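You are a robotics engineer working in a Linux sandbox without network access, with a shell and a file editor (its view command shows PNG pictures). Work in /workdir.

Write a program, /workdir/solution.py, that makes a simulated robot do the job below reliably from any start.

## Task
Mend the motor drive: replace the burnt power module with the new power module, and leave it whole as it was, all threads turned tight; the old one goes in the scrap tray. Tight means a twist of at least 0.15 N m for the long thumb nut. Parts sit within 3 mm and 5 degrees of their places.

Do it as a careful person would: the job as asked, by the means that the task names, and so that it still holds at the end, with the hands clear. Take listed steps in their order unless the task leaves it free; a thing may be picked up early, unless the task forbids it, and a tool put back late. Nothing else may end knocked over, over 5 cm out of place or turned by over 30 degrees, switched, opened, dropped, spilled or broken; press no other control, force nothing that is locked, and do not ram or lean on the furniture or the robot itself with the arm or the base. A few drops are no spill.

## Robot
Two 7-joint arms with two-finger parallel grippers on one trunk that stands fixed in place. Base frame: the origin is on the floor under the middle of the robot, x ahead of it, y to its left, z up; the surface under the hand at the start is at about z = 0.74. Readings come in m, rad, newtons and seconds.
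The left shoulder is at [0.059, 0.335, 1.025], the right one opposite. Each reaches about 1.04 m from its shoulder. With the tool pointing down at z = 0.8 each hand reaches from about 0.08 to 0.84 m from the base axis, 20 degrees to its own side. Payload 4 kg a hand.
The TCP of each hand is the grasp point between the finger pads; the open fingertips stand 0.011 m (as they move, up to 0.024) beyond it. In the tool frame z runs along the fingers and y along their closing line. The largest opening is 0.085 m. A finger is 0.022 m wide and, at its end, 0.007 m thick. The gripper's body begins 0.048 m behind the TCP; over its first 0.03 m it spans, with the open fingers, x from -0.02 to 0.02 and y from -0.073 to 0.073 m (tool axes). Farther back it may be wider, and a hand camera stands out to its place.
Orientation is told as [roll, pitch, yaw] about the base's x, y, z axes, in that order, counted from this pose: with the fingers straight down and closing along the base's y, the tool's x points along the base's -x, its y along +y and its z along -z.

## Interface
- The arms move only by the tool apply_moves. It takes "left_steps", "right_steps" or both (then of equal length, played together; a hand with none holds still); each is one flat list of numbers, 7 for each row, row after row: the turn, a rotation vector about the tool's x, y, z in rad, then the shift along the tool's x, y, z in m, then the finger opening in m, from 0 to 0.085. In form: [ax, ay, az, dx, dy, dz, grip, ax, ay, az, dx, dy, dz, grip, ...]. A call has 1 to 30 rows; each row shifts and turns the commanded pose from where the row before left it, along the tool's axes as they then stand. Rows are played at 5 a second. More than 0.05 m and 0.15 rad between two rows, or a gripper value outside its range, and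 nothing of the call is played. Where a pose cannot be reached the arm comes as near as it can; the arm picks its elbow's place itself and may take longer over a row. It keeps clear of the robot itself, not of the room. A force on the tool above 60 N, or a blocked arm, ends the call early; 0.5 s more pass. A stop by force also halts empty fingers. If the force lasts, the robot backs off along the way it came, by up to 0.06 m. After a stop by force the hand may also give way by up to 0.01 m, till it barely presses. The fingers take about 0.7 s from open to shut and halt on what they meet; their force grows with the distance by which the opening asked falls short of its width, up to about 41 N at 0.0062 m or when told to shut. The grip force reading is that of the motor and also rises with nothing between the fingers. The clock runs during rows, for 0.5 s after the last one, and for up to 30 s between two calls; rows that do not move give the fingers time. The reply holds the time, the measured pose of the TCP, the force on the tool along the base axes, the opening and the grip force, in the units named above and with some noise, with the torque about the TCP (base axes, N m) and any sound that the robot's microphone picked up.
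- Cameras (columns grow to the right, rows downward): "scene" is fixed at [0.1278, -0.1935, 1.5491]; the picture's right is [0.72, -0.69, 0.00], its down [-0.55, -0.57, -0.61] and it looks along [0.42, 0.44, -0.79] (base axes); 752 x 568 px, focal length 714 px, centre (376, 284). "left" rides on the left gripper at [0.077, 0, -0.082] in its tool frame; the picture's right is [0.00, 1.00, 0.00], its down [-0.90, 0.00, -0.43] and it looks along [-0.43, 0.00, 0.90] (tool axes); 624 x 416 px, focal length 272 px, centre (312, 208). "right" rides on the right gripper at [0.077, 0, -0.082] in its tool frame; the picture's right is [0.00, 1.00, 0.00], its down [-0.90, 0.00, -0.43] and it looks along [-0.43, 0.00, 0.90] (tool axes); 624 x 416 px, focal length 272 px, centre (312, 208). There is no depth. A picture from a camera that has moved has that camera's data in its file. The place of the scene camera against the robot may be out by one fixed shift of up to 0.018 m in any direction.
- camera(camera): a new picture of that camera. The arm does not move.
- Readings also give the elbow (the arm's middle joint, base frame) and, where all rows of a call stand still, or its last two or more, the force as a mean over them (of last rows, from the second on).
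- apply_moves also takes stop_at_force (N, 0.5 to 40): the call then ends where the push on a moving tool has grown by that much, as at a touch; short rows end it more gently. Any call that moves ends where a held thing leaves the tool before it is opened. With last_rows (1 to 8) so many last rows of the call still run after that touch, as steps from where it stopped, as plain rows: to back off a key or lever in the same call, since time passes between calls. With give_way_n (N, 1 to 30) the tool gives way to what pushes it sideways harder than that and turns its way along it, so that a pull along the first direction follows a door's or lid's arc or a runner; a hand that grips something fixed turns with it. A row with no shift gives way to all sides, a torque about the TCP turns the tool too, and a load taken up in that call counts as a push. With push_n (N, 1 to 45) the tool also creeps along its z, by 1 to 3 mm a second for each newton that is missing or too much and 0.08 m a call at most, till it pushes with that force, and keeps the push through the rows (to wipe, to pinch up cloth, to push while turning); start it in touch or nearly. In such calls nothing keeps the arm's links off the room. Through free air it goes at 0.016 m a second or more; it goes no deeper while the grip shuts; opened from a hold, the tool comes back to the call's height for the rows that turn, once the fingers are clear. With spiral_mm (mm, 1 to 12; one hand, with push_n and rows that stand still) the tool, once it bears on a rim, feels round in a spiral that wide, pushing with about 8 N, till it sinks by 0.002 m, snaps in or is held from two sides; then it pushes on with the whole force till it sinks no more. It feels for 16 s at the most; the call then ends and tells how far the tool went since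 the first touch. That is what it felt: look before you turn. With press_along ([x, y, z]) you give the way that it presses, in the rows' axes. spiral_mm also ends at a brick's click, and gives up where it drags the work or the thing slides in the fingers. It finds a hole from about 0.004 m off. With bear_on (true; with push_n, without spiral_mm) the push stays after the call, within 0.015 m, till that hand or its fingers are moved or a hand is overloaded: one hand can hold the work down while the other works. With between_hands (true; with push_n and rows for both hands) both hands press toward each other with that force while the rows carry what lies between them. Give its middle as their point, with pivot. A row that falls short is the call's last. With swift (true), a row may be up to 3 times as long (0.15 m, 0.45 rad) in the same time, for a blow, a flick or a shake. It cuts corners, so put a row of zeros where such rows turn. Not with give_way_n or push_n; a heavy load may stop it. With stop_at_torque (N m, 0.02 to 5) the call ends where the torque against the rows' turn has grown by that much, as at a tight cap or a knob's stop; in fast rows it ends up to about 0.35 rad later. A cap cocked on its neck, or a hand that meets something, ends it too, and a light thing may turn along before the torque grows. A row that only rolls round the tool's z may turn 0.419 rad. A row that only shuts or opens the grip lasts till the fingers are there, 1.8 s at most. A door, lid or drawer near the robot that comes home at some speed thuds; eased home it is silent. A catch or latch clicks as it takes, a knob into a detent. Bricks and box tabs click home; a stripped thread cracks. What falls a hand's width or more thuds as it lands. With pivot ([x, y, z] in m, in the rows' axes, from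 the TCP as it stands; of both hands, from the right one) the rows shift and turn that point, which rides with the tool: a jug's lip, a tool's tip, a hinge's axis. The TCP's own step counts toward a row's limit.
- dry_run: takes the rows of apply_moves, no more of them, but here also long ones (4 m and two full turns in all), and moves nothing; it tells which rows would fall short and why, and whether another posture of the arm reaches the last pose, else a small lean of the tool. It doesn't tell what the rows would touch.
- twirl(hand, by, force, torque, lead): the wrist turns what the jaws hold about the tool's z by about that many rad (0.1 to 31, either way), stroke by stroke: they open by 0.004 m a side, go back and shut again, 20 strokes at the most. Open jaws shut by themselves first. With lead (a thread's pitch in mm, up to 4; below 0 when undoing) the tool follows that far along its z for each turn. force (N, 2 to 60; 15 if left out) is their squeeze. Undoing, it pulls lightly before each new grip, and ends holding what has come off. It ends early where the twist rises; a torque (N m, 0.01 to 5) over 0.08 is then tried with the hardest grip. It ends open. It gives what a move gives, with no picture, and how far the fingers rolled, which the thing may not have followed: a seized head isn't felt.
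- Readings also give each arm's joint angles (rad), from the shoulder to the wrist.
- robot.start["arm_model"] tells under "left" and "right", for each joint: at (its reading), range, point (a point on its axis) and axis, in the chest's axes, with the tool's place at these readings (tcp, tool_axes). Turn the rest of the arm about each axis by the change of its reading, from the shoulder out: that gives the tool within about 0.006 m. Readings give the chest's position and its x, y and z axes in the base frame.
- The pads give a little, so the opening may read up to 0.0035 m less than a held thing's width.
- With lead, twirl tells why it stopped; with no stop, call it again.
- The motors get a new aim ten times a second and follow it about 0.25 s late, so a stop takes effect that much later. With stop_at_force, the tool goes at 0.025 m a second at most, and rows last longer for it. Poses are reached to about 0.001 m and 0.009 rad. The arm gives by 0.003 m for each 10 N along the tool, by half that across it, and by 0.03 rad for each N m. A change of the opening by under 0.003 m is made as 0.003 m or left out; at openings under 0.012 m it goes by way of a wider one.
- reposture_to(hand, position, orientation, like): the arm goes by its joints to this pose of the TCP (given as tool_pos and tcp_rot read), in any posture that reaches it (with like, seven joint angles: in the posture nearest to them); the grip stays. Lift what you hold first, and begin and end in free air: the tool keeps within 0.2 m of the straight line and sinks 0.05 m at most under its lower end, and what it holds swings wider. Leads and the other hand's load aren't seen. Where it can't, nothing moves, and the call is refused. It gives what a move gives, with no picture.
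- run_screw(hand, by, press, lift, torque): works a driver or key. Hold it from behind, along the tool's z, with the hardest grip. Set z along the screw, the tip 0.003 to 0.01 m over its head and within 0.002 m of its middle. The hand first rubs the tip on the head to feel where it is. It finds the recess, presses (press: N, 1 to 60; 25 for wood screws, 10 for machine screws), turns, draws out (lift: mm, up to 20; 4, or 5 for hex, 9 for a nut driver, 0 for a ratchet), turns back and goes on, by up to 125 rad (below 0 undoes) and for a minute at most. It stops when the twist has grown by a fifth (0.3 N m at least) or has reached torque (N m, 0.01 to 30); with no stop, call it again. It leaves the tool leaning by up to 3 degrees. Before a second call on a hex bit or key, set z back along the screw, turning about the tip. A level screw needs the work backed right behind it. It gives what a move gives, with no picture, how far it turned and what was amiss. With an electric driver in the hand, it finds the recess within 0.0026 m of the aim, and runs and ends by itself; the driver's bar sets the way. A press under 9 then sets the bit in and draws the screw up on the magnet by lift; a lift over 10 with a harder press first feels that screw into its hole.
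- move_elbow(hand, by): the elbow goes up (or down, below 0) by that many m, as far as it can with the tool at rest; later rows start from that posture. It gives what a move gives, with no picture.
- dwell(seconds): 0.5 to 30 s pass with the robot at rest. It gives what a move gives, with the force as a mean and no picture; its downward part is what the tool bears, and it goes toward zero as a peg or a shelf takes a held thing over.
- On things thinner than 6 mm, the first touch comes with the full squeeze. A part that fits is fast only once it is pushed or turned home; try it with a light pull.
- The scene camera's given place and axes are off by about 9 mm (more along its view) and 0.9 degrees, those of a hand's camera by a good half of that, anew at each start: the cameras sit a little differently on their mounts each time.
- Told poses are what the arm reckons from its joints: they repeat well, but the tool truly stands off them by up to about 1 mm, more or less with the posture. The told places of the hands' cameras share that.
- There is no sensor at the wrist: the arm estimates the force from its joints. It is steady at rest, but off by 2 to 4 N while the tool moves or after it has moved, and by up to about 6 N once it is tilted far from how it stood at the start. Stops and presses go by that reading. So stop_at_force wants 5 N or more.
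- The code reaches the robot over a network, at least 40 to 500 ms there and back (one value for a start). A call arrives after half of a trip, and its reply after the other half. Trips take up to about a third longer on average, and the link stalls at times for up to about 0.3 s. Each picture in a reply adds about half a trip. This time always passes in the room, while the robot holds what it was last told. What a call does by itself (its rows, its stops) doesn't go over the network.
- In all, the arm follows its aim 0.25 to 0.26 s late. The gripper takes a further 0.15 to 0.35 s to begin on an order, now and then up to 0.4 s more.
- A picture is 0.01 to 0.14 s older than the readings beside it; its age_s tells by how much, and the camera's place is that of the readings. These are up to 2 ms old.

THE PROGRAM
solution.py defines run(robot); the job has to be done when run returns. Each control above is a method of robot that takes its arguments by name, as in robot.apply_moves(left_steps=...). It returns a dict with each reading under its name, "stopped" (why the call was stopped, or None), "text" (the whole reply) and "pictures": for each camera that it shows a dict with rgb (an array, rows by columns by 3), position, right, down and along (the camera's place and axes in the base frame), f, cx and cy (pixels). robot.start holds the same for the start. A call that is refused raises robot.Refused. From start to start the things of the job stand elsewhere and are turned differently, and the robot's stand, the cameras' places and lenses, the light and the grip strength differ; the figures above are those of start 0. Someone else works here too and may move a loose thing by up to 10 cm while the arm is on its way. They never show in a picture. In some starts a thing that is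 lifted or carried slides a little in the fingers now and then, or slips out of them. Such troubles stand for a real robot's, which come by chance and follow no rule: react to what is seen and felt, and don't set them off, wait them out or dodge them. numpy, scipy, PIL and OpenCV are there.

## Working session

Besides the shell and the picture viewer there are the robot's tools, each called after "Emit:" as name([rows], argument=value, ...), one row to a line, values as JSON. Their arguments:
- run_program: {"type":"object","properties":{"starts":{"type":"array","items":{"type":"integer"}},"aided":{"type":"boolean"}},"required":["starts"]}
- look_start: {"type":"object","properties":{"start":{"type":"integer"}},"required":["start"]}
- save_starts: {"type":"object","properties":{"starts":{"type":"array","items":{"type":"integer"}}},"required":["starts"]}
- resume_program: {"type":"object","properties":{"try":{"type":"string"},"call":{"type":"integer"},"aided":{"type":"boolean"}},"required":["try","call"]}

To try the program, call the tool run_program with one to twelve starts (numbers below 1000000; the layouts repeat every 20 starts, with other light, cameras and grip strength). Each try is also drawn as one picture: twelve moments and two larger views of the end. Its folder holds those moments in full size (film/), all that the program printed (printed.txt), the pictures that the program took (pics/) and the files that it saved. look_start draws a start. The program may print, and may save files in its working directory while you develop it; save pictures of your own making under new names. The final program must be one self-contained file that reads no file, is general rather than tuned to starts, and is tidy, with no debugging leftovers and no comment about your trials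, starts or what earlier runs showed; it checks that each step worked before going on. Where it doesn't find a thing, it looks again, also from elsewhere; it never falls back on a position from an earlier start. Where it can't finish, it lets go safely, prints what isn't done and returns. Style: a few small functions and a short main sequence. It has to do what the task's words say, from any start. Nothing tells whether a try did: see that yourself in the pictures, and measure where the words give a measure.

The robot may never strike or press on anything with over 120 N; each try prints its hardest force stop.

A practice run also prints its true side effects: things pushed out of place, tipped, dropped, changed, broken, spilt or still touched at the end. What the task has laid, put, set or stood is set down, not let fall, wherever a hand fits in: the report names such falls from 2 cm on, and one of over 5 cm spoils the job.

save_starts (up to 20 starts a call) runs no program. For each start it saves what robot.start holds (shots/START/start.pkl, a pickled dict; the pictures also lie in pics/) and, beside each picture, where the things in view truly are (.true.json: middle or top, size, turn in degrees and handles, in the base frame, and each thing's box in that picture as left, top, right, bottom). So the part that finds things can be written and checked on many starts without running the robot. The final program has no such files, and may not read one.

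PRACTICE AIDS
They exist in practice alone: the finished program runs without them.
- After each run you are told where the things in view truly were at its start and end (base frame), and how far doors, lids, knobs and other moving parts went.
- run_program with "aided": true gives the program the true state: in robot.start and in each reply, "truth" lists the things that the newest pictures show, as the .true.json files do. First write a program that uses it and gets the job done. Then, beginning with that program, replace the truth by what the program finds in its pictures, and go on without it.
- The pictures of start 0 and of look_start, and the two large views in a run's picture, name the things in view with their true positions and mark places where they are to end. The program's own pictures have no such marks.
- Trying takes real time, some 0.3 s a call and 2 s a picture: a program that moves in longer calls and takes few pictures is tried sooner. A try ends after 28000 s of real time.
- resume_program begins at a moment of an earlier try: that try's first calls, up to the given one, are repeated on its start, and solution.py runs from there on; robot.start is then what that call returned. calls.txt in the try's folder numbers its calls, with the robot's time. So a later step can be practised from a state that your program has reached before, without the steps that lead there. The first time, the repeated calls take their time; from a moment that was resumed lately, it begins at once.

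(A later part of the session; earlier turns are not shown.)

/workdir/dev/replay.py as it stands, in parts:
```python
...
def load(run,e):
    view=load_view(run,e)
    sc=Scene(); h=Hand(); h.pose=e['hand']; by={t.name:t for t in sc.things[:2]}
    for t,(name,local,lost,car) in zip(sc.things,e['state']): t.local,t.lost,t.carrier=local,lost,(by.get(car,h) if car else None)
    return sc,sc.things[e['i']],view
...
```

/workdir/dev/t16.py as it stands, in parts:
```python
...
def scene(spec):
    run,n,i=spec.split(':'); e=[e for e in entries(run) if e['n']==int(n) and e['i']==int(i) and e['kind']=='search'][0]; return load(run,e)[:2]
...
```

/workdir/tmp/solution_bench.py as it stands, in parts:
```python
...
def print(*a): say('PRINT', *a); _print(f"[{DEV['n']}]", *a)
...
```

```bash
cd /workdir && cat src/d_arm.py src/z_dev.py src/x_chaos.py
```

```text
# ---------------------------------------------------------------- the arms

class Arm:
    def __init__(self, robot, side):
        self.robot, self.side, self.sign = robot, side, 1 if side == "left" else -1
        self.shoulder = np.array([0.06, 0.335 * self.sign])
        self.opening, self.load, self.mount, self.calibrated = 0.085, None, np.eye(4), False
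        self.note(robot.start)
        self.lens = inv(self.pose) @ camera_pose(robot.start["pictures"][side])

    def note(self, reply):
        """Takes in the readings, and notices if what the hand held is gone."""
        turn = Rotation.from_euler("xyz", reply[f"{self.side}_tcp_rot"]).as_rotvec()
        self.pose = pose(reply[f"{self.side}_tool_pos"], turn)
        self.width, self.wrist = reply[f"{self.side}_width"], reply[f"{self.side}_joint angles"][6]
        if self.load and (self.width < 0.008 or "left the tool" in (reply["stopped"] or "")):
            part, self.load = self.load, None
            raise part.lose("slipped out of the fingers")
        return reply

    def view(self, picture=None):
        picture = picture or self.robot.camera(camera=self.side)["pictures"][self.side]
        self.pose = camera_pose(picture) @ inv(self.lens)
        return View(picture, (hand_shape(self.width), self.pose), self.mount)

    def span(self, point):
        return norm(point[..., :2] - self.shoulder, axis=-1)

    def stretch(self, point):
        """0 if the point lies in the middle of the arm's reach, 1 if at its inner or outer end."""
        return abs(2 * self.span(point) - NEAREST - FARTHEST) / (FARTHEST - NEAREST)

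    def bearing(self, point):
        return np.arctan2(*(point[:2] - self.shoulder)[::-1])

    def wrist_at(self, T):
        """The last joint's angle at this pose; 0, mid range, with the camera on the far side."""
        return wrap(np.pi - self.sign * (heading(T) - self.bearing(T[:3, 3])))

    def strain(self, T):
        """How hard this pose is to reach; above 1, too hard."""
        return max(abs(self.wrist_at(T)) / 2.6, self.stretch(mapped(T, (0, 0, 0.31))))

    def path(self, goal, step):
        """Poses on the straight way to the goal, turning the way round that the wrist allows."""
        swing = wrap(heading(goal) - heading(self.pose))
        if abs(swing) > 0.1:
            wanted = (self.sign * (self.wrist - self.wrist_at(goal))
                      + self.bearing(goal[:3, 3]) - self.bearing(self.pose[:3, 3]))
            swing = wanted + wrap(swing - wanted)
        shift, attitude = goal[:3, 3] - self.pose[:3, 3], pose(turn=turn_of(self.pose))
        lean = turn_of(inv(level(shift, swing) @ attitude) @ goal)
        count = int(max(norm(shift) / step, (abs(swing) + norm(lean)) / 0.14)) + 1
        return [level(self.pose[:3, 3] + shift * t, swing * t) @ attitude @ pose(turn=lean * t)
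                for t in np.linspace(0, 1, count + 1)]

    def play(self, steps, **options):
        """Plays these motions of the hand's frame, and tells whether something stopped them."""
        rows = [[*turn_of(step) * (-1, 1, -1), *step[:3, 3] * (-1, 1, -1), self.opening] for step in steps]
        for first in range(0, len(rows), 30):
            flat = np.ravel(rows[first:first + 30]).tolist()
            reply = self.note(self.robot.apply_moves(**{f"{self.side}_steps": flat}, **options))
            if "out of reach" in reply["text"]:
                raise Mishap(f"the {self.side} arm fell short")
            if reply["stopped"]:
                return True
        return False

    def touches(self, goal, step=0.002, force=5):
        """Moves gently towards the goal, and tells whether it met something."""
        path = self.path(goal, step)
        return self.play([inv(a) @ b for a, b in zip(path, path[1:])], stop_at_force=force)

    def move(self, goal):
        path = self.path(goal, 0.02 if self.load else 0.04)
        if self.play([inv(a) @ b for a, b in zip(path, path[1:])] + [np.eye(4)]):
            raise Mishap(f"the {self.side} arm was stopped")

    def rise(self, height):
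        if self.pose[2, 3] < height - 2 * MM:
            self.move(raised(self.pose, height - self.pose[2, 3]))

    def travel(self, goal, height=TRAVEL_HEIGHT):
        """Goes to a pose over the goal, with the hand upright and this high at least on the way."""
        self.rise(height)
        goal = raised(goal, max(0, height - goal[2, 3]))
        if tilt(self.pose) > UPRIGHT:
            self.move(upright(self.pose))
        if tilt(goal) > UPRIGHT:
            self.move(upright(goal))
        self.move(goal)

    def jaws(self, opening):
        self.opening = min(opening, 0.085)
        self.play([np.eye(4)])

    def release(self):
        self.load = None
        if self.opening == 0:
            self.jaws(self.width + CLEARANCE)

    def twirl(self, by, force, torque):
        """Turns a nut; gives the angle that the fingers rolled, and why they stopped."""
        lead = THREAD_PITCH_MM * np.sign(by)
        reply = self.note(self.robot.twirl(hand=self.side, by=by, force=force, torque=torque, lead=lead))
        self.opening = 0 if reply[f"{self.side}_gripper_force"] > 5 else self.width
        rolled = re.search(r"rolled: (-?[\d.]+)", reply["text"])
        return float(rolled[1]) if rolled else 0.0, reply["stopped"] or ""

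    def roll(self, **options):
        """Turns the hand a little clockwise, and gives the twist against that."""
        row = [0, 0, 0.07, 0, 0, 0, self.opening]
        reply = self.note(self.robot.apply_moves(**{f"{self.side}_steps": row}, **options))
        return reply[f"{self.side}_torque"][2]

    def feels_tight(self):
        """Tries the nut between the open fingers, with a light push that keeps the drive from turning."""
        opening, idle = self.opening, np.mean([self.roll() for _ in range(4)])
        self.jaws(0)
        tight = any(self.roll(push_n=8) - idle > TIGHT_TWIST for _ in range(12))
        self.jaws(opening)
        return tight

    def park(self):
        """Takes the hand clear of the work, with the arm in its plain posture."""
        self.rise(TRAVEL_HEIGHT + 0.05)
        place = np.array([0.42, 0.48 * self.sign, 1.0])
        yaw = self.bearing(place) + np.pi
        self.note(self.robot.reposture_to(hand=self.side, position=place.tolist(), orientation=[0, 0, wrap(yaw)],
                                          like=[-0.38, 0.3, 0, 1.6, 0, 1.25, 0]))




# ======== development hooks ========
import pickle, time, traceback
np.set_printoptions(precision=1, suppress=True, linewidth=200)
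DEV = dict(n=0, truth=[], clock=0, log=[], pic=None, depth=0)
NAMES = {'motor drive': 'motor drive base', 'cooler': 'module cooler', 'thumb nut': 'long thumb nut'}
DEVFILE = []
def say(*a):
    if not DEVFILE: DEVFILE.append(open('dev.txt', 'w'))
    _print(f"[{DEV['n']:3d} {DEV['clock']:6.1f}]", *a, file=DEVFILE[0], flush=True)
_print = print
def print(*a): say('PRINT', *a); _print(f"[{DEV['n']}]", *a)
def truth_line():
    return ' | '.join(f"{t['name'][:8]} {t['centre']} y{t['yaw']:.0f} t{t['tilt']}" for t in DEV['truth'] if t['name'] in
                      ('motor drive base', 'module cooler', 'long thumb nut', 'new power module', 'burnt power module', 'scrap tray'))
def versus(thing, T):
    mid = mapped(T, [0, 0, {'motor drive': .024, 'cooler': .014, 'thumb nut': .017, 'scrap tray': .014}.get(thing.name, .0095)])
    ts = [t for t in DEV['truth'] if t['name'] == NAMES.get(thing.name, thing.name)]
    if not ts: return f'at {mid * 1e3} tilt {np.degrees(tilt(T)):.1f}'
    t = min(ts, key=lambda t: norm(mid - t['centre']))
    yaw = '' if thing.shape is NUT else f" yaw {np.degrees(wrap(heading(T) - np.radians(t['yaw']))):.1f}({t['yaw']:.0f})"
    return f"err {(mid - t['centre']) * 1e3}{yaw} tilt {np.degrees(tilt(T)):.1f}/{t['tilt']}"
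class Proxy:
    def __init__(s, robot): s.r, s.start, s.Refused = robot, robot.start, robot.Refused; DEV['truth'] = robot.start.get('truth', [])
    def __getattr__(s, name):
        def call(**kw):
            r = getattr(s.r, name)(**kw); DEV['n'] += 1; DEV['clock'] = r.get('clock', DEV['clock'])
            if name == 'camera': DEV['truth'] = r.get('truth', []); DEV['pic'] = DEV['n']
            else:
                side = kw.get('hand') or ('left' if 'left_steps' in kw else 'right')
                extra = [l for l in r['text'].split('\n') if l and not l.startswith(('left_', 'right_', 'clock', 'chest', 'right joints', 'left joints', 'stopped in row', 'stopped: '))]
                if len(kw.get(side + '_steps', [])) == 7 and kw[side + '_steps'][2] == 0.07: say('     push', r[side + '_tool_pos'][2], r[side + '_tcp_rot'][2], 'Tz', r[side + '_torque'][2], 'Fz', r[side + '_wrist_force'][2], 'w', r[side + '_width'], r[side + '_gripper_force'], r['stopped'] or '', *extra)
                elif name != 'apply_moves' or r['stopped'] or extra:
                    say('  ', name, side, {k: round(float(v), 2) for k, v in kw.items() if k in ('by', 'force', 'torque')} or '', r[side + '_tool_pos'], r[side + '_tcp_rot'], 'F', r[side + '_wrist_force'],
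                        'w', r[side + '_width'], 'q', np.array(r[side + '_joint angles']), (r['stopped'] or '').replace('the force on the tool changed by', 'force')[:110], ' / '.join(extra)[:200])
            return r
        return call
def _hook(cls, name):
    def deco(f):
        old = getattr(cls, name)
        setattr(cls, name, lambda self, *a, **k: f(old, self, *a, **k))
    return deco
@_hook(Scene, 'examine')
def _(old, self, *a, **k):
    r = old(self, *a, **k); DEV['best'] = max(DEV.get('best', 0), r[0]); return r
@_hook(Scene, 'identify')
def _(old, self, *a, **k):
    r = old(self, *a, **k); DEV['score'] = r[0]; DEV['ident'] = max(DEV.get('ident', 0), r[0]); return r
def _state(scene):
    return [(t.name, t.local if t.local is None else t.local.copy(), t.lost, getattr(t.carrier, 'name', getattr(t.carrier, 'side', None))) for t in scene.things]
@_hook(Scene, 'refit')
def _(old, self, thing, view, *a, **k):
    DEV['log'].append(dict(kind='follow', n=DEV['pic'], i=self.things.index(thing), state=_state(self), args=a, mount=view.mount.copy(), told=view.told, hand=view.hand[1], width=DEV.get('width'), truth=DEV['truth']))
    DEV['best'] = 0
    if not old(self, thing, view, *a, **k):
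        say(f"     follow {thing.name} FAILED {DEV['best']:.2f}", truth_line()); return False
    held = f' held {thing.local[:3, 3] * 1e3} lean {np.degrees(np.arcsin(thing.local[0, 2])):.1f}' if isinstance(thing.carrier, Arm) else ''
    say(f"     follow {thing.name} {DEV['best']:.2f} {versus(thing, thing.pose)}{held}"); return True
@_hook(Scene, 'search')
def _(old, self, thing, views, *a, **k):
    view = views[-1]
    DEV['log'].append(dict(kind='search', n=DEV['pic'], views=[v.meta for v in views], bare=self.bare.copy(), i=self.things.index(thing), state=_state(self), args=(), mount=view.mount.copy(), told=view.told, hand=view.hand[1], width=DEV.get('width'), truth=DEV['truth']))
    DEV['ident'] = 0; t = time.process_time(); r = old(self, thing, views, *a, **k)
    say(f"     search {thing.name} {r} {DEV['ident']:.2f} {time.process_time() - t:.1f}s", versus(thing, thing.pose) if r else truth_line()); return r
@_hook(Scene, 'seat_score')
def _(old, self, part, seat, views):
    view = views[-1]
    DEV['log'].append(dict(kind='seat', n=DEV['pic'], i=self.things.index(part), state=_state(self), args=(seat,), mount=view.mount.copy(), told=view.told, hand=view.hand[1], width=DEV.get('width'), truth=DEV['truth']))
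    r = old(self, part, seat, views); say(f"     seat {part.name} {r:.2f} ({DEV['score']:.2f})", versus(part, self.drive.pose @ seat)); return r
@_hook(Arm, 'view')
def _(old, self, *a):
    DEV['width'] = self.width; v = old(self, *a); v.meta = dict(n=DEV['pic'], hand=v.hand[1], width=self.width, mount=v.mount.copy()); return v
for _name in ('set_aside', 'install', 'run_down', 'tighten', 'recover', 'stand_up'):
    if hasattr(Worker, _name):
        @_hook(Worker, _name)
        def _(old, self, *a, _name=_name, **k):
            say('STEP', _name, [x.name for x in a if hasattr(x, 'name')]); r = old(self, *a, **k)
            say('done', truth_line()); return r
@_hook(Arm, 'feels_tight')
def _(old, self, *a):
    r = old(self, *a); say('     TWIST', r); return r
@_hook(Worker, 'calibrate')
def _(old, self, arm):
    old(self, arm); say('     mount', arm.mount[:3, 3] * 1e3, np.degrees(turn_of(arm.mount)))
_run = run
def run(robot):
    try: _run(Proxy(robot))
    except Exception: print(traceback.format_exc())
    finally: say('END cpu', time.process_time()); pickle.dump(DEV['log'], open('log.pkl', 'wb'))

# ======== forced drops (dev) ========
MOST_STEPS = 80
CH = dict(rng=None, cooler=3, power=2, thumb=1)
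_carry = Worker.carry
def carry(self, part, goal):
    if CH['rng'] is None: CH['rng'] = np.random.default_rng(int(self.arm.robot.start['pictures']['left']['rgb'].sum()) % 100000)
    rng, arm, drive = CH['rng'], self.arm, self.scene.drive.pose
    kind = [k for k in CH if k in part.name][0]
    near = min(distance(goal, drive), distance(part.pose, drive)) < 0.07
    if CH[kind] and near and rng.random() < dict(cooler=0.75, power=0.5, thumb=0.25)[kind] and max(tilt(arm.pose), tilt(goal @ inv(part.local))) < UPRIGHT:
        CH[kind] -= 1
        share = rng.random() ** 1.2 * (0.5 if kind == 'cooler' else 0.35)
        if distance(goal, drive) < distance(part.pose, drive): share = 1 - share
        mid = part.pose.copy(); mid[:3, 3] = goal[:3, 3]; mid[:2, 3] = part.pose[:2, 3] * (1 - share) + goal[:2, 3] * share
        floor = max(self.scene.skyline(part, goal), part.lowest(goal) + part.entry)
        mid = raised(mid, floor - part.entry - part.lowest(mid))
        full = arm.path(goal @ inv(part.local), 0.002); hand = full[int(share * (len(full) - 1))]
        if tilt(hand) < UPRIGHT: mid[:3, :3] = (hand @ part.local)[:3, :3]
        _carry(self, part, mid)
        say('DROP', part.name, f'share {share:.2f}', 'rel', (inv(drive) @ part.pose)[:3, 3] * 1e3)
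        arm.load = None; arm.jaws(arm.width + 0.012); raise part.lose('was dropped on purpose')
    _carry(self, part, goal)
Worker.carry = carry
```

```bash
cd /workdir && cat dev/ed.py && ls shots | head -50 && python - <<'E'
import json,glob,collections
import numpy as np
rows=collections.defaultdict(list)
for f in sorted(glob.glob('shots/*/pics/*scene*.true.json')):
    d=json.load(open(f))
    things=d if isinstance(d,list) else d.get('things',d)
    for t in things:
        rows[t['name']].append((t.get('centre') or t.get('top'), t.get('size')))
for n,r in rows.items():
    c=np.array([x[0] for x in r]); s=np.array([x[1] for x in r])
    print(f"{n:28s} n={len(r):2d} x {c[:,0].min():.2f}..{c[:,0].max():.2f} y {c[:,1].min():.2f}..{c[:,1].max():.2f} top {(c[:,2]+s[:,2]/2).max():.3f} size {s.max(0)}")
E
```

```text
def sub(p,*pairs):
    p='/workdir/'+p; s=open(p).read()
    for a,b in pairs:
        assert s.count(a)==1,(p,a,s.count(a)); s=s.replace(a,b)
    open(p,'w').write(s)
def between(p,a,b,new):
    p='/workdir/'+p; s=open(p).read(); i=s.index(a); j=s.index(b,i+1) if b else len(s); open(p,'w').write(s[:i]+new+s[j:])
0
1
10
11
12
13
14
15
16
17
18
19
2
3
4
5
6
7
8
9
motor drive base             n=20 x 0.35..0.66 y -0.11..0.16 top 0.788 size [0.16  0.096 0.048]
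new power module             n=20 x 0.34..0.63 y -0.29..-0.04 top 0.758 size [0.058 0.037 0.019]
module cooler                n=20 x 0.35..0.66 y -0.11..0.16 top 0.802 size [0.112 0.044 0.028]
long thumb nut               n=40 x 0.34..0.68 y -0.14..0.20 top 0.813 size [0.025 0.025 0.034]
burnt power module           n=18 x 0.40..0.66 y -0.11..0.16 top 0.773 size [0.058 0.037 0.019]Traceback (most recent call last):
  File "<stdin>", line 11, in <module>
IndexError: index 2 is out of bounds for axis 1 with size 2
```

```bash
cd /workdir && cat dev/mock.py
```

```text
"""Crude kinematic stand-in for the robot, to catch slips of logic."""
import sys,os,pickle,json,glob; sys.path[:0]=['/workdir']
import solution as S
from solution import pose,level,mapped,inv,norm,np,cv2,Rotation,turn_of,heading,wrap,raised,tilt
LENS=pose([-.077,0,.082]); LENS[:3,:3]=Rotation.from_matrix(np.diag([-1,1,-1])@np.array([[0,1,0],[-.9,0,-.435],[-.435,0,.9]]).T).as_matrix()
COL={'motor drive base':[(235,235,235),(40,120,60),(225,225,215),(40,100,55)]+[(230,230,230)]*4+[(70,170,120)]*2+[(190,150,40),(170,170,170)]*2,
 'new power module':[(30,95,200),(240,240,240),(45,45,50)],'burnt power module':[(75,48,36),(190,180,150),(45,45,50)],'module cooler':[(45,45,52),(15,15,18),(90,110,120),(90,110,120)],
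 'long thumb nut':[(200,45,40),(235,70,60),(30,5,5)],'scrap tray':[(190,45,40)]}
class Body:
    def __init__(s,name,shape,T,w=0): s.name,s.shape,s.T,s.w,s.turns=name,shape,T,w,None; s.c=np.vstack([p.corners for p in shape])
class Mock:
    class Refused(Exception): pass
    def __init__(s,n,events=None):
        st=pickle.load(open(f'/workdir/shots/{n}/start.pkl','rb')); T={}; s.events=events or {}; s.rng=np.random.default_rng(n); s.lifts=0
        for f in glob.glob(f'/workdir/shots/{n}/pics/*.true.json'):
            j=json.load(open(f)); j=j if isinstance(j,list) else j['things']
            for t in j: T.setdefault(t['name'],t)
        P=lambda n: level([*T[n]['centre'][:2],.74],np.radians(T[n]['yaw'])); D=P('motor drive base')
        s.drive=Body('motor drive base',S.BOARD,D); s.tray=Body('scrap tray',[S.box(110,130,0,4)],P('scrap tray')); s.tray.shape=S.TRAY
        s.parts=[Body('new power module',S.MODULE,P('new power module'),.037),Body('burnt power module',S.MODULE,D@S.SOCKET,.037),Body('module cooler',S.COOLER,D@S.COOLER_SEAT,.044)]+[Body('long thumb nut',S.NUT,D@x,.025) for x in S.STUDS]
        for b in s.parts[3:]: b.turns=39.
        s.H={a:pose(st[a+'_tool_pos']) for a in('left','right')}; s.w=dict(left=.085,right=.085); s.held=dict(left=None,right=None); s.clock=0; s.n=0
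        s.err={a:pose(s.rng.normal(0,.003,3),s.rng.normal(0,.005,3)) for a in s.H}; s.q7={a:0 for a in s.H}
        s.start=s.reply(); s.start['pictures']={a:s.picture(a) for a in s.H}
    def truth(s): return [dict(name=b.name,centre=mapped(b.T,[0,0,b.c[:,2].max()/2]).round(3).tolist(),yaw=round(np.degrees(heading(b.T))),tilt=round(np.degrees(tilt(b.T)))) for b in [s.drive,s.tray]+s.parts]
    def reply(s,stopped=None,text=''):
        r=dict(clock=s.clock,stopped=stopped,text=text,truth=s.truth())
        for a,H in s.H.items():
            g=1 if a=='left' else -1; d=H[:2,3]-[.06,.335*g]; q7=wrap(np.pi-g*(heading(H)-np.arctan2(d[1],d[0])))
            r.update({a+'_tool_pos':H[:3,3].round(4).tolist(),a+'_tcp_rot':Rotation.from_matrix(H[:3,:3]).as_euler('xyz').round(3).tolist(),a+'_width':s.w[a],a+'_wrist_force':[0,0,0],a+'_torque':[0,0,.4*bool(s.held[a] and s.held[a][0].turns==39)],a+'_gripper_force':40 if s.held[a] else 0,a+'_joint angles':[0]*6+[q7]})
        return r
    def picture(s,a):
        C=s.H[a]@LENS; R=C@s.err[a]; K=2; im=np.full((416*K,624*K,3),(110,145,178),np.uint8); zb=np.full(im.shape[:2],9.,np.float32)
        px=lambda L:(np.array([312,208])+272*L[:,:2]/np.maximum(L[:,2:],.01))*K-.5
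        hand=[S.box(22,7,t,t+38,y=g*(s.w[a]*500+3.5)) for t in [2500*(s.w[a]-.011)**2-24.3] for g in(1,-1)]+[S.box(30,30,25,60,y=g*(s.w[a]*500+22)) for g in (1,-1)]
        for shape,T,cols in [(b.shape if b is not s.tray else [S.box(110,130,0,4)]+[S.box(3,130,4,27,x=x) for x in(-53.5,53.5)]+[S.box(110,3,4,27,y=y) for y in(-63.5,63.5)],b.T,COL[b.name]*5) for b in [s.drive,s.tray]+s.parts]+[(hand,s.H[a],[(25,25,28)]*4)]:
            M=inv(R)@T
            for p,col in zip(shape,cols):
                L=mapped(M,p.corners); n=len(L)//2
                if L[:,2].min()<.012: continue
                faces=[[i,(i+1)%n,(i+1)%n+n,i+n] for i in range(n)]+[list(range(n)),list(range(n,2*n))]
                for f,N in zip(faces,p.normals):
                    Nc=M[:3,:3]@N; d=Nc@L[f[0]]
                    if d>=0: continue
                    P=px(L[f]); lo=np.maximum(P.min(0).astype(int)-1,0); hi=np.minimum(P.max(0).astype(int)+2,im.shape[1::-1])
                    if (hi<=lo).any(): continue
                    yy,xx=np.mgrid[lo[1]:hi[1],lo[0]:hi[0]]; m=np.ones(xx.shape,bool); sg=np.sign(cv2.contourArea(np.float32(P),True))
                    for A,B in zip(P,np.roll(P,-1,0)): m&=sg*((B[0]-A[0])*(yy-A[1])-(B[1]-A[1])*(xx-A[0]))>=0
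                    z=d/(Nc[0]*((xx+.5)/K-312)/272+Nc[1]*((yy+.5)/K-208)/272+Nc[2]+1e-12); m&=(z<zb[yy,xx])&(z>0)
                    zb[yy[m],xx[m]]=z[m]; im[yy[m],xx[m]]=np.array(col)*(.5+.5*max(0,(T[:3,:3]@N)[2]))
        im=cv2.resize(im,None,fx=1/K,fy=1/K,interpolation=cv2.INTER_AREA); im=np.clip(im+s.rng.normal(0,2,im.shape),0,255).astype(np.uint8)
        return dict(rgb=im,position=C[:3,3],right=C[:3,0],down=C[:3,1],along=C[:3,2],f=272,cx=312,cy=208)
    def camera(s,camera):
        s.n+=1; p=s.picture(camera); cv2.imwrite(f'pics/{s.n:03d}_{camera}.png',p['rgb'][...,::-1]); return dict(stopped=None,text='',truth=s.truth(),pictures={camera:p})
    def floor(s,b):
        L=inv(s.drive.T)@b.T; Lt=inv(s.tray.T)@b.T; r=norm(L[:2,3])
        if abs(Lt[0,3])<.05 and abs(Lt[1,3])<.06: return .744
        if abs(L[0,3])>.08 or abs(L[1,3])>.048: return .74
        if b.w==.025: return .7838 if norm(abs(L[:2,3])-[.044,0])<.0012 else .788
        if b.w==.044: return .7736 if r<.0012 else .788
        return .7547 if r<.0012 and L[0,0]>.999 else .7588
    def grip(s,a,g):
        H=s.H[a]
        if s.held[a] and g>s.w[a]+.002:
            b=s.held[a][0]; s.held[a]=None; low=mapped(b.T,b.c)[:,2].min(); fall=low-s.floor(b)
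            if fall>.003: S.say('MOCK fall',b.name,fall)
            if b.turns is None: b.T=raised(b.T,-fall); s.settle(b)
            if b.w==.025 and abs(s.floor(b)-.7838)<1e-5 and b.turns is None: b.turns=0.
        if not s.held[a]:
            for b in s.parts:
                P=mapped(inv(H)@b.T,S.points_of([(b.shape,np.eye(4))])); P=P[(abs(P[:,0])<.011)&(P[:,2]>-.022)&(P[:,2]<.015)]
                if len(P) and abs(P[:,1]).max()<s.w[a]/2+.001 and np.ptp(P[:,1])>g:
                    b.T=H@pose([0,-(P[:,1].max()+P[:,1].min())/2,0])@inv(H)@b.T; s.held[a]=(b,inv(H)@b.T,b.T[2,3]); s.w[a]=np.ptp(P[:,1]); return
            s.w[a]=g
    def settle(s,b):
        ups=[np.array(u,float) for u in [(0,0,1),(0,0,-1),(1,0,0),(-1,0,0),(0,1,0),(0,-1,0)]]; up=b.T[2,:3]
        if b.w==.025: r=S.unit(up*[1,1,0]+1e-9); ups=ups[:2]+[r*.949+[0,0,.316]]
        u=max(ups,key=lambda u:u@up); ax=np.cross(b.T[:3,:3]@u,[0,0,1]); ang=np.arcsin(min(1,norm(ax)))
        if ang>.15: S.say('MOCK topples',b.name,np.degrees(ang))
        c=mapped(b.T,b.c.mean(0)); b.T=pose(c,S.unit(ax)*ang)@pose(-c)@b.T; b.T=raised(b.T,s.floor(b)-mapped(b.T,b.c)[:,2].min())
    def apply_moves(s,left_steps=None,right_steps=None,stop_at_force=None,**kw):
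        s.n+=1; a='left' if left_steps else 'right'; rows=np.reshape(left_steps or right_steps,(-1,7)); F=np.array([-1,1,-1]); assert len(rows)<=30
        for r in rows:
            assert norm(r[:3])<=.15 and norm(r[3:6])<=.05 and 0<=r[6]<=.085,r
            s.grip(a,r[6]); s.clock+=.2; s.H[a]=s.H[a]@pose(r[3:6]*F,r[:3]*F); g=1 if a=='left' else -1
            if norm(mapped(s.H[a],[0,0,.309])-[.06,.335*g,1.025])>.735: return s.reply(None,'out of reach')
            if abs(s.reply()[a+'_joint angles'][6])>3.0 and s.n>4: S.say('MOCK wrist limit')
            low=S.points_of([(S.hand_shape(s.w[a])[1::3],s.H[a])])[:,2].min()+.001
            if low<.74: S.say('MOCK fingers in bench',low)
            if s.held[a]:
                b,L,z0=s.held[a]; b.T=s.H[a]@L; d=s.floor(b)-mapped(b.T,b.c)[:,2].min()
                if b.turns is not None and b.T[2,3]>z0+.003:
                    assert b.turns<=0,'lifting the drive'; b.turns=None
                if d>1e-4 and r[5]>0 and b.turns is None:
                    s.H[a]=raised(s.H[a],d); b.T=s.H[a]@L
                    if not stop_at_force: S.say('MOCK hard contact',b.name,d)
                    return s.reply('force')
                if z0 and b.T[2,3]>z0+.012:
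                    s.held[a]=(b,L,0) if 0 else (b,L,None); s.lifts+=1; ev=s.events.get(s.lifts)
                    if ev: return ev(s,a,b) or s.reply()
        return s.reply()
    def twirl(s,hand,by,force,torque,lead):
        s.n+=1; s.clock+=60; H=s.H[hand]; b=min(s.parts[3:],key=lambda b:norm(b.T[:2,3]-H[:2,3])); assert norm(b.T[:2,3]-H[:2,3])<.002 and b.turns is not None
        new=np.clip(b.turns+by,0,39); d=new-b.turns; b.turns=new; b.T=raised(b.T,-d*.0008/6.283); s.H[hand]=raised(H,-d*.0008/6.283)@level((0,0,0),s.rng.uniform(-1,1)); s.w[hand]=.0376; s.held[hand]=None; stop=None
        if new==0: s.grip(hand,0); s.H[hand]=raised(s.H[hand],.005); b.T=raised(b.T,.005); b.turns=None; stop='it has come off its thread and is still held'
        if new==39: stop='the twist at the wrist rose to the torque asked for'
        return s.reply(stop,f'fingers rolled: {d:.3f}')
    def reposture_to(s,hand,position,orientation,like=None):
        s.n+=1; s.H[hand]=pose(position,Rotation.from_euler('xyz',orientation).as_rotvec()); return s.reply()
def drop(turn,shift):
    def ev(s,a,b):
        s.held[a]=None; s.w[a]=0; b.T=pose(b.T[:3,3]+[*shift,0],(0,0,s.rng.uniform(-3,3)))@pose(turn=turn); s.settle(b); S.say('MOCK drop',b.name); return s.reply('a held thing left the tool')
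    return ev
def slide(dz):
    def ev(s,a,b): s.held[a]=(b,raised(s.held[a][1],-dz),None)
    return ev
if __name__=='__main__':
    D='/workdir/runs/'+os.environ.get('M','mock'); os.makedirs(D+'/pics',exist_ok=True); os.chdir(D); os.system('rm -f pics/*')
    m=Mock(int(sys.argv[1]),eval(sys.argv[2]) if len(sys.argv)>2 else None); S.run(m); print(S.truth_line(),[b.turns for b in m.parts[3:]])
```

```bash
cd /workdir && python - <<'E'
import json,glob,collections
import numpy as np
rows=collections.defaultdict(dict)
for f in sorted(glob.glob('shots/*/pics/*.true.json')):
    d=json.load(open(f)); k=f.split('/')[1]
    things=d if isinstance(d,list) else d.get('things',d)
    for t in things:
        c=t.get('centre') or t.get('top'); s=t.get('size') or [0,0,0]
        rows[t['name']][k]=(list(c)+[0]*(3-len(c)), list(s)+[0]*(3-len(s)))
for n,r in rows.items():
    c=np.array([x[0] for x in r.values()]); s=np.array([x[1] for x in r.values()])
    print(f"{n:28s} n={len(r):2d} x {c[:,0].min():.2f}..{c[:,0].max():.2f} y {c[:,1].min():.2f}..{c[:,1].max():.2f} top {(c[:,2]+s[:,2]/2).max():.3f} size {s.max(0)}")
E
```

```text
motor drive base             n=20 x 0.35..0.66 y -0.11..0.16 top 0.788 size [0.16  0.096 0.048]
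new power module             n=20 x 0.34..0.63 y -0.29..-0.04 top 0.758 size [0.058 0.037 0.019]
module cooler                n=20 x 0.35..0.66 y -0.11..0.16 top 0.802 size [0.112 0.044 0.028]
long thumb nut               n=20 x 0.34..0.64 y -0.14..0.12 top 0.813 size [0.025 0.025 0.034]
burnt power module           n=18 x 0.40..0.66 y -0.11..0.16 top 0.773 size [0.058 0.037 0.019]
scrap                        n=20 x 0.36..0.72 y 0.03..0.30 top 0.744 size [0.104 0.124 0.   ]
scrap tray                   n=20 x 0.36..0.72 y 0.03..0.30 top 0.768 size [0.11  0.13  0.028]
yellow patch plug            n=20 x 0.52..0.67 y -0.49..-0.29 top 0.769 size [0.012 0.012 0.046]
yellow patch lead            n=20 x 0.41..0.56 y -0.46..-0.26 top 0.743 size [0 0 0]
radio module                 n=20 x 0.48..0.63 y 0.33..0.53 top 0.758 size [0.016 0.024 0.019]
red patch plug               n=11 x 0.52..0.67 y -0.54..-0.34 top 0.769 size [0.012 0.012 0.046]
clip-in fan                  n=19 x 0.55..0.70 y 0.32..0.52 top 0.758 size [0.036 0.036 0.019]
red patch lead               n= 8 x 0.41..0.56 y -0.57..-0.37 top 0.743 size [0 0 0]
four-pole plug               n=16 x 0.47..0.62 y 0.39..0.54 top 0.762 size [0.012 0.022 0.022]
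three-pole plug              n=11 x 0.54..0.64 y 0.43..0.54 top 0.762 size [0.012 0.017 0.022]
stub antenna                 n= 8 x 0.59..0.70 y 0.46..0.56 top 0.796 size [0.012 0.012 0.049]
motor drive leaflet          n= 4 x 0.78..0.85 y 0.04..0.14 top 1.006 size [0.42  0.193 0.265]
brass thumb nut              n= 1 x 0.59..0.59 y 0.49..0.49 top 0.762 size [0.02  0.02  0.015]
```

View /workdir/start0/pics/000_scene.png

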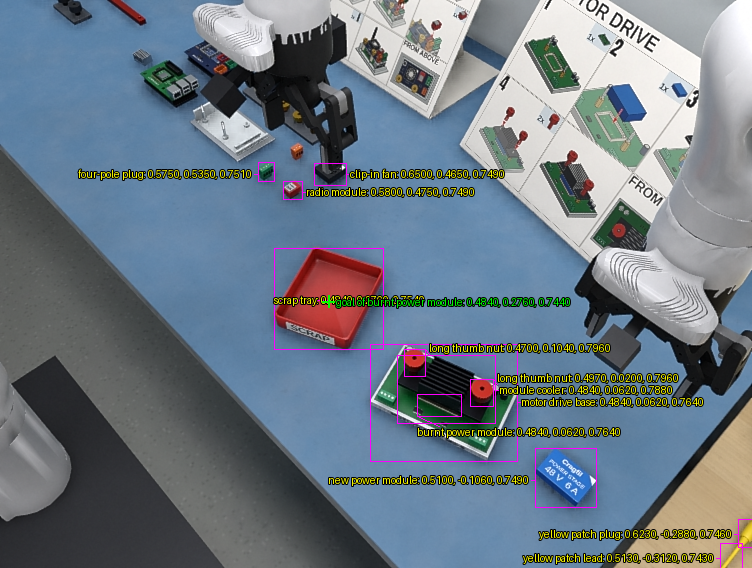

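```bash
cd /workdir && python - <<'E'
import json,glob,collections
import numpy as np
for k in range(20):
    T={}
    for f in sorted(glob.glob(f'shots/{k}/pics/*.true.json')):
        d=json.load(open(f)); things=d if isinstance(d,list) else d.get('things',d)
        for t in things: T.setdefault(t['name'],t)
    g=lambda n: (np.round(T[n]['centre'][:2],2).tolist(), T[n].get('yaw')) if n in T else None
    print(k,'drive',g('motor drive base'),'tray',g('scrap tray'),'new',g('new power module'),'leaf',g('motor drive leaflet'),'plug',g('yellow patch plug'))
E
cat dev/mont.py; python - <<'E'
from PIL import Image
import glob
ims=[Image.open(glob.glob(f'/workdir/shots/{k}/pics/*scene.png')[0]).resize((376,284)) for k in range(20)]
M=Image.new('RGB',(376*5,284*4))
for i,m in enumerate(ims): M.paste(m,(376*(i%5),284*(i//5)))
M.save('/workdir/tmp/all_scene.png')
E
```

```text
0 drive ([0.48, 0.06], -72.0) tray ([0.48, 0.28], -66.0) new ([0.51, -0.11], -88.0) leaf None plug ([0.62, -0.29], -90.0)
1 drive ([0.64, -0.08], -142.0) tray ([0.38, 0.06], 166.0) new ([0.5, -0.18], -85.0) leaf None plug ([0.57, -0.39], -90.0)
2 drive ([0.49, 0.05], -99.0) tray ([0.46, 0.26], -102.0) new ([0.48, -0.08], -78.0) leaf ([0.8, 0.04], -86.0) plug ([0.52, -0.29], -90.0)
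3 drive ([0.48, 0.08], -62.0) tray ([0.6, 0.3], -112.0) new ([0.45, -0.06], -78.0) leaf None plug ([0.62, -0.24], -90.0)
4 drive ([0.44, -0.04], -132.0) tray ([0.44, 0.2], -82.0) new ([0.44, -0.19], -99.0) leaf ([0.8, 0.05], -85.0) plug ([0.57, -0.34], -90.0)
5 drive ([0.61, -0.02], -113.0) tray ([0.56, 0.23], -88.0) new ([0.48, -0.15], -103.0) leaf None plug ([0.57, -0.34], -90.0)
6 drive ([0.41, -0.03], -42.0) tray ([0.5, 0.17], -79.0) new ([0.45, -0.17], -65.0) leaf None plug ([0.57, -0.34], -90.0)
7 drive ([0.52, 0.03], -41.0) tray ([0.54, 0.25], -86.0) new ([0.63, -0.12], -66.0) leaf None plug ([0.57, -0.29], -90.0)
8 drive ([0.6, -0.11], -141.0) tray ([0.45, 0.11], -57.0) new ([0.49, -0.25], -100.0) leaf None plug ([0.57, -0.44], -90.0)
9 drive ([0.61, 0.07], -122.0) tray ([0.42, 0.09], -101.0) new ([0.49, -0.08], -84.0) leaf ([0.85, 0.1], -102.0) plug ([0.57, -0.24], -90.0)
10 drive ([0.48, 0.16], -96.0) tray ([0.63, 0.17], -97.0) new ([0.52, -0.1], -86.0) leaf None plug ([0.62, -0.34], -90.0)
11 drive ([0.4, 0.02], -95.0) tray ([0.44, 0.23], -119.0) new ([0.5, -0.2], -80.0) leaf ([0.78, 0.14], -98.0) plug ([0.52, -0.34], -90.0)
12 drive ([0.5, 0.12], -103.0) tray ([0.7, 0.25], -69.0) new ([0.56, -0.04], -76.0) leaf None plug ([0.67, -0.29], -90.0)
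13 drive ([0.54, -0.03], -88.0) tray ([0.36, 0.03], 97.0) new ([0.46, -0.19], -89.0) leaf None plug ([0.52, -0.39], -90.0)
14 drive ([0.49, 0.1], -57.0) tray ([0.72, 0.21], -79.0) new ([0.6, -0.15], -85.0) leaf None plug ([0.67, -0.34], -90.0)
15 drive ([0.66, 0.06], -119.0) tray ([0.54, 0.28], -80.0) new ([0.58, -0.07], -98.0) leaf None plug ([0.62, -0.29], -90.0)
16 drive ([0.46, -0.1], -59.0) tray ([0.48, 0.1], -95.0) new ([0.55, -0.29], -85.0) leaf None plug ([0.57, -0.44], -90.0)
17 drive ([0.46, 0.04], -115.0) tray ([0.56, 0.25], -66.0) new ([0.52, -0.11], -57.0) leaf None plug ([0.62, -0.34], -90.0)
18 drive ([0.59, -0.01], -154.0) tray ([0.58, 0.16], -96.0) new ([0.4, -0.16], -100.0) leaf None plug ([0.57, -0.34], -90.0)
19 drive ([0.35, -0.02], -114.0) tray ([0.59, 0.03], -100.0) new ([0.34, -0.2], -103.0) leaf None plug ([0.52, -0.39], -90.0)
import sys, numpy as np, cv2
def mont(ims, out, cols=2, scale=1.0):
    ims=[cv2.imread(i) if isinstance(i,str) else i for i in ims]
    h=max(i.shape[0] for i in ims); w=max(i.shape[1] for i in ims)
    ims=[cv2.copyMakeBorder(i,0,h-i.shape[0],0,w-i.shape[1],cv2.BORDER_CONSTANT) for i in ims]
    while len(ims)%cols: ims.append(np.zeros_like(ims[0]))
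    m=np.vstack([np.hstack(ims[k:k+cols]) for k in range(0,len(ims),cols)])
    if scale!=1: m=cv2.resize(m,None,fx=scale,fy=scale,interpolation=cv2.INTER_CUBIC if scale>1 else cv2.INTER_AREA)
    cv2.imwrite(out,m)
if __name__=='__main__':
    mont(sys.argv[4:], sys.argv[1], int(sys.argv[2]), float(sys.argv[3]))
```

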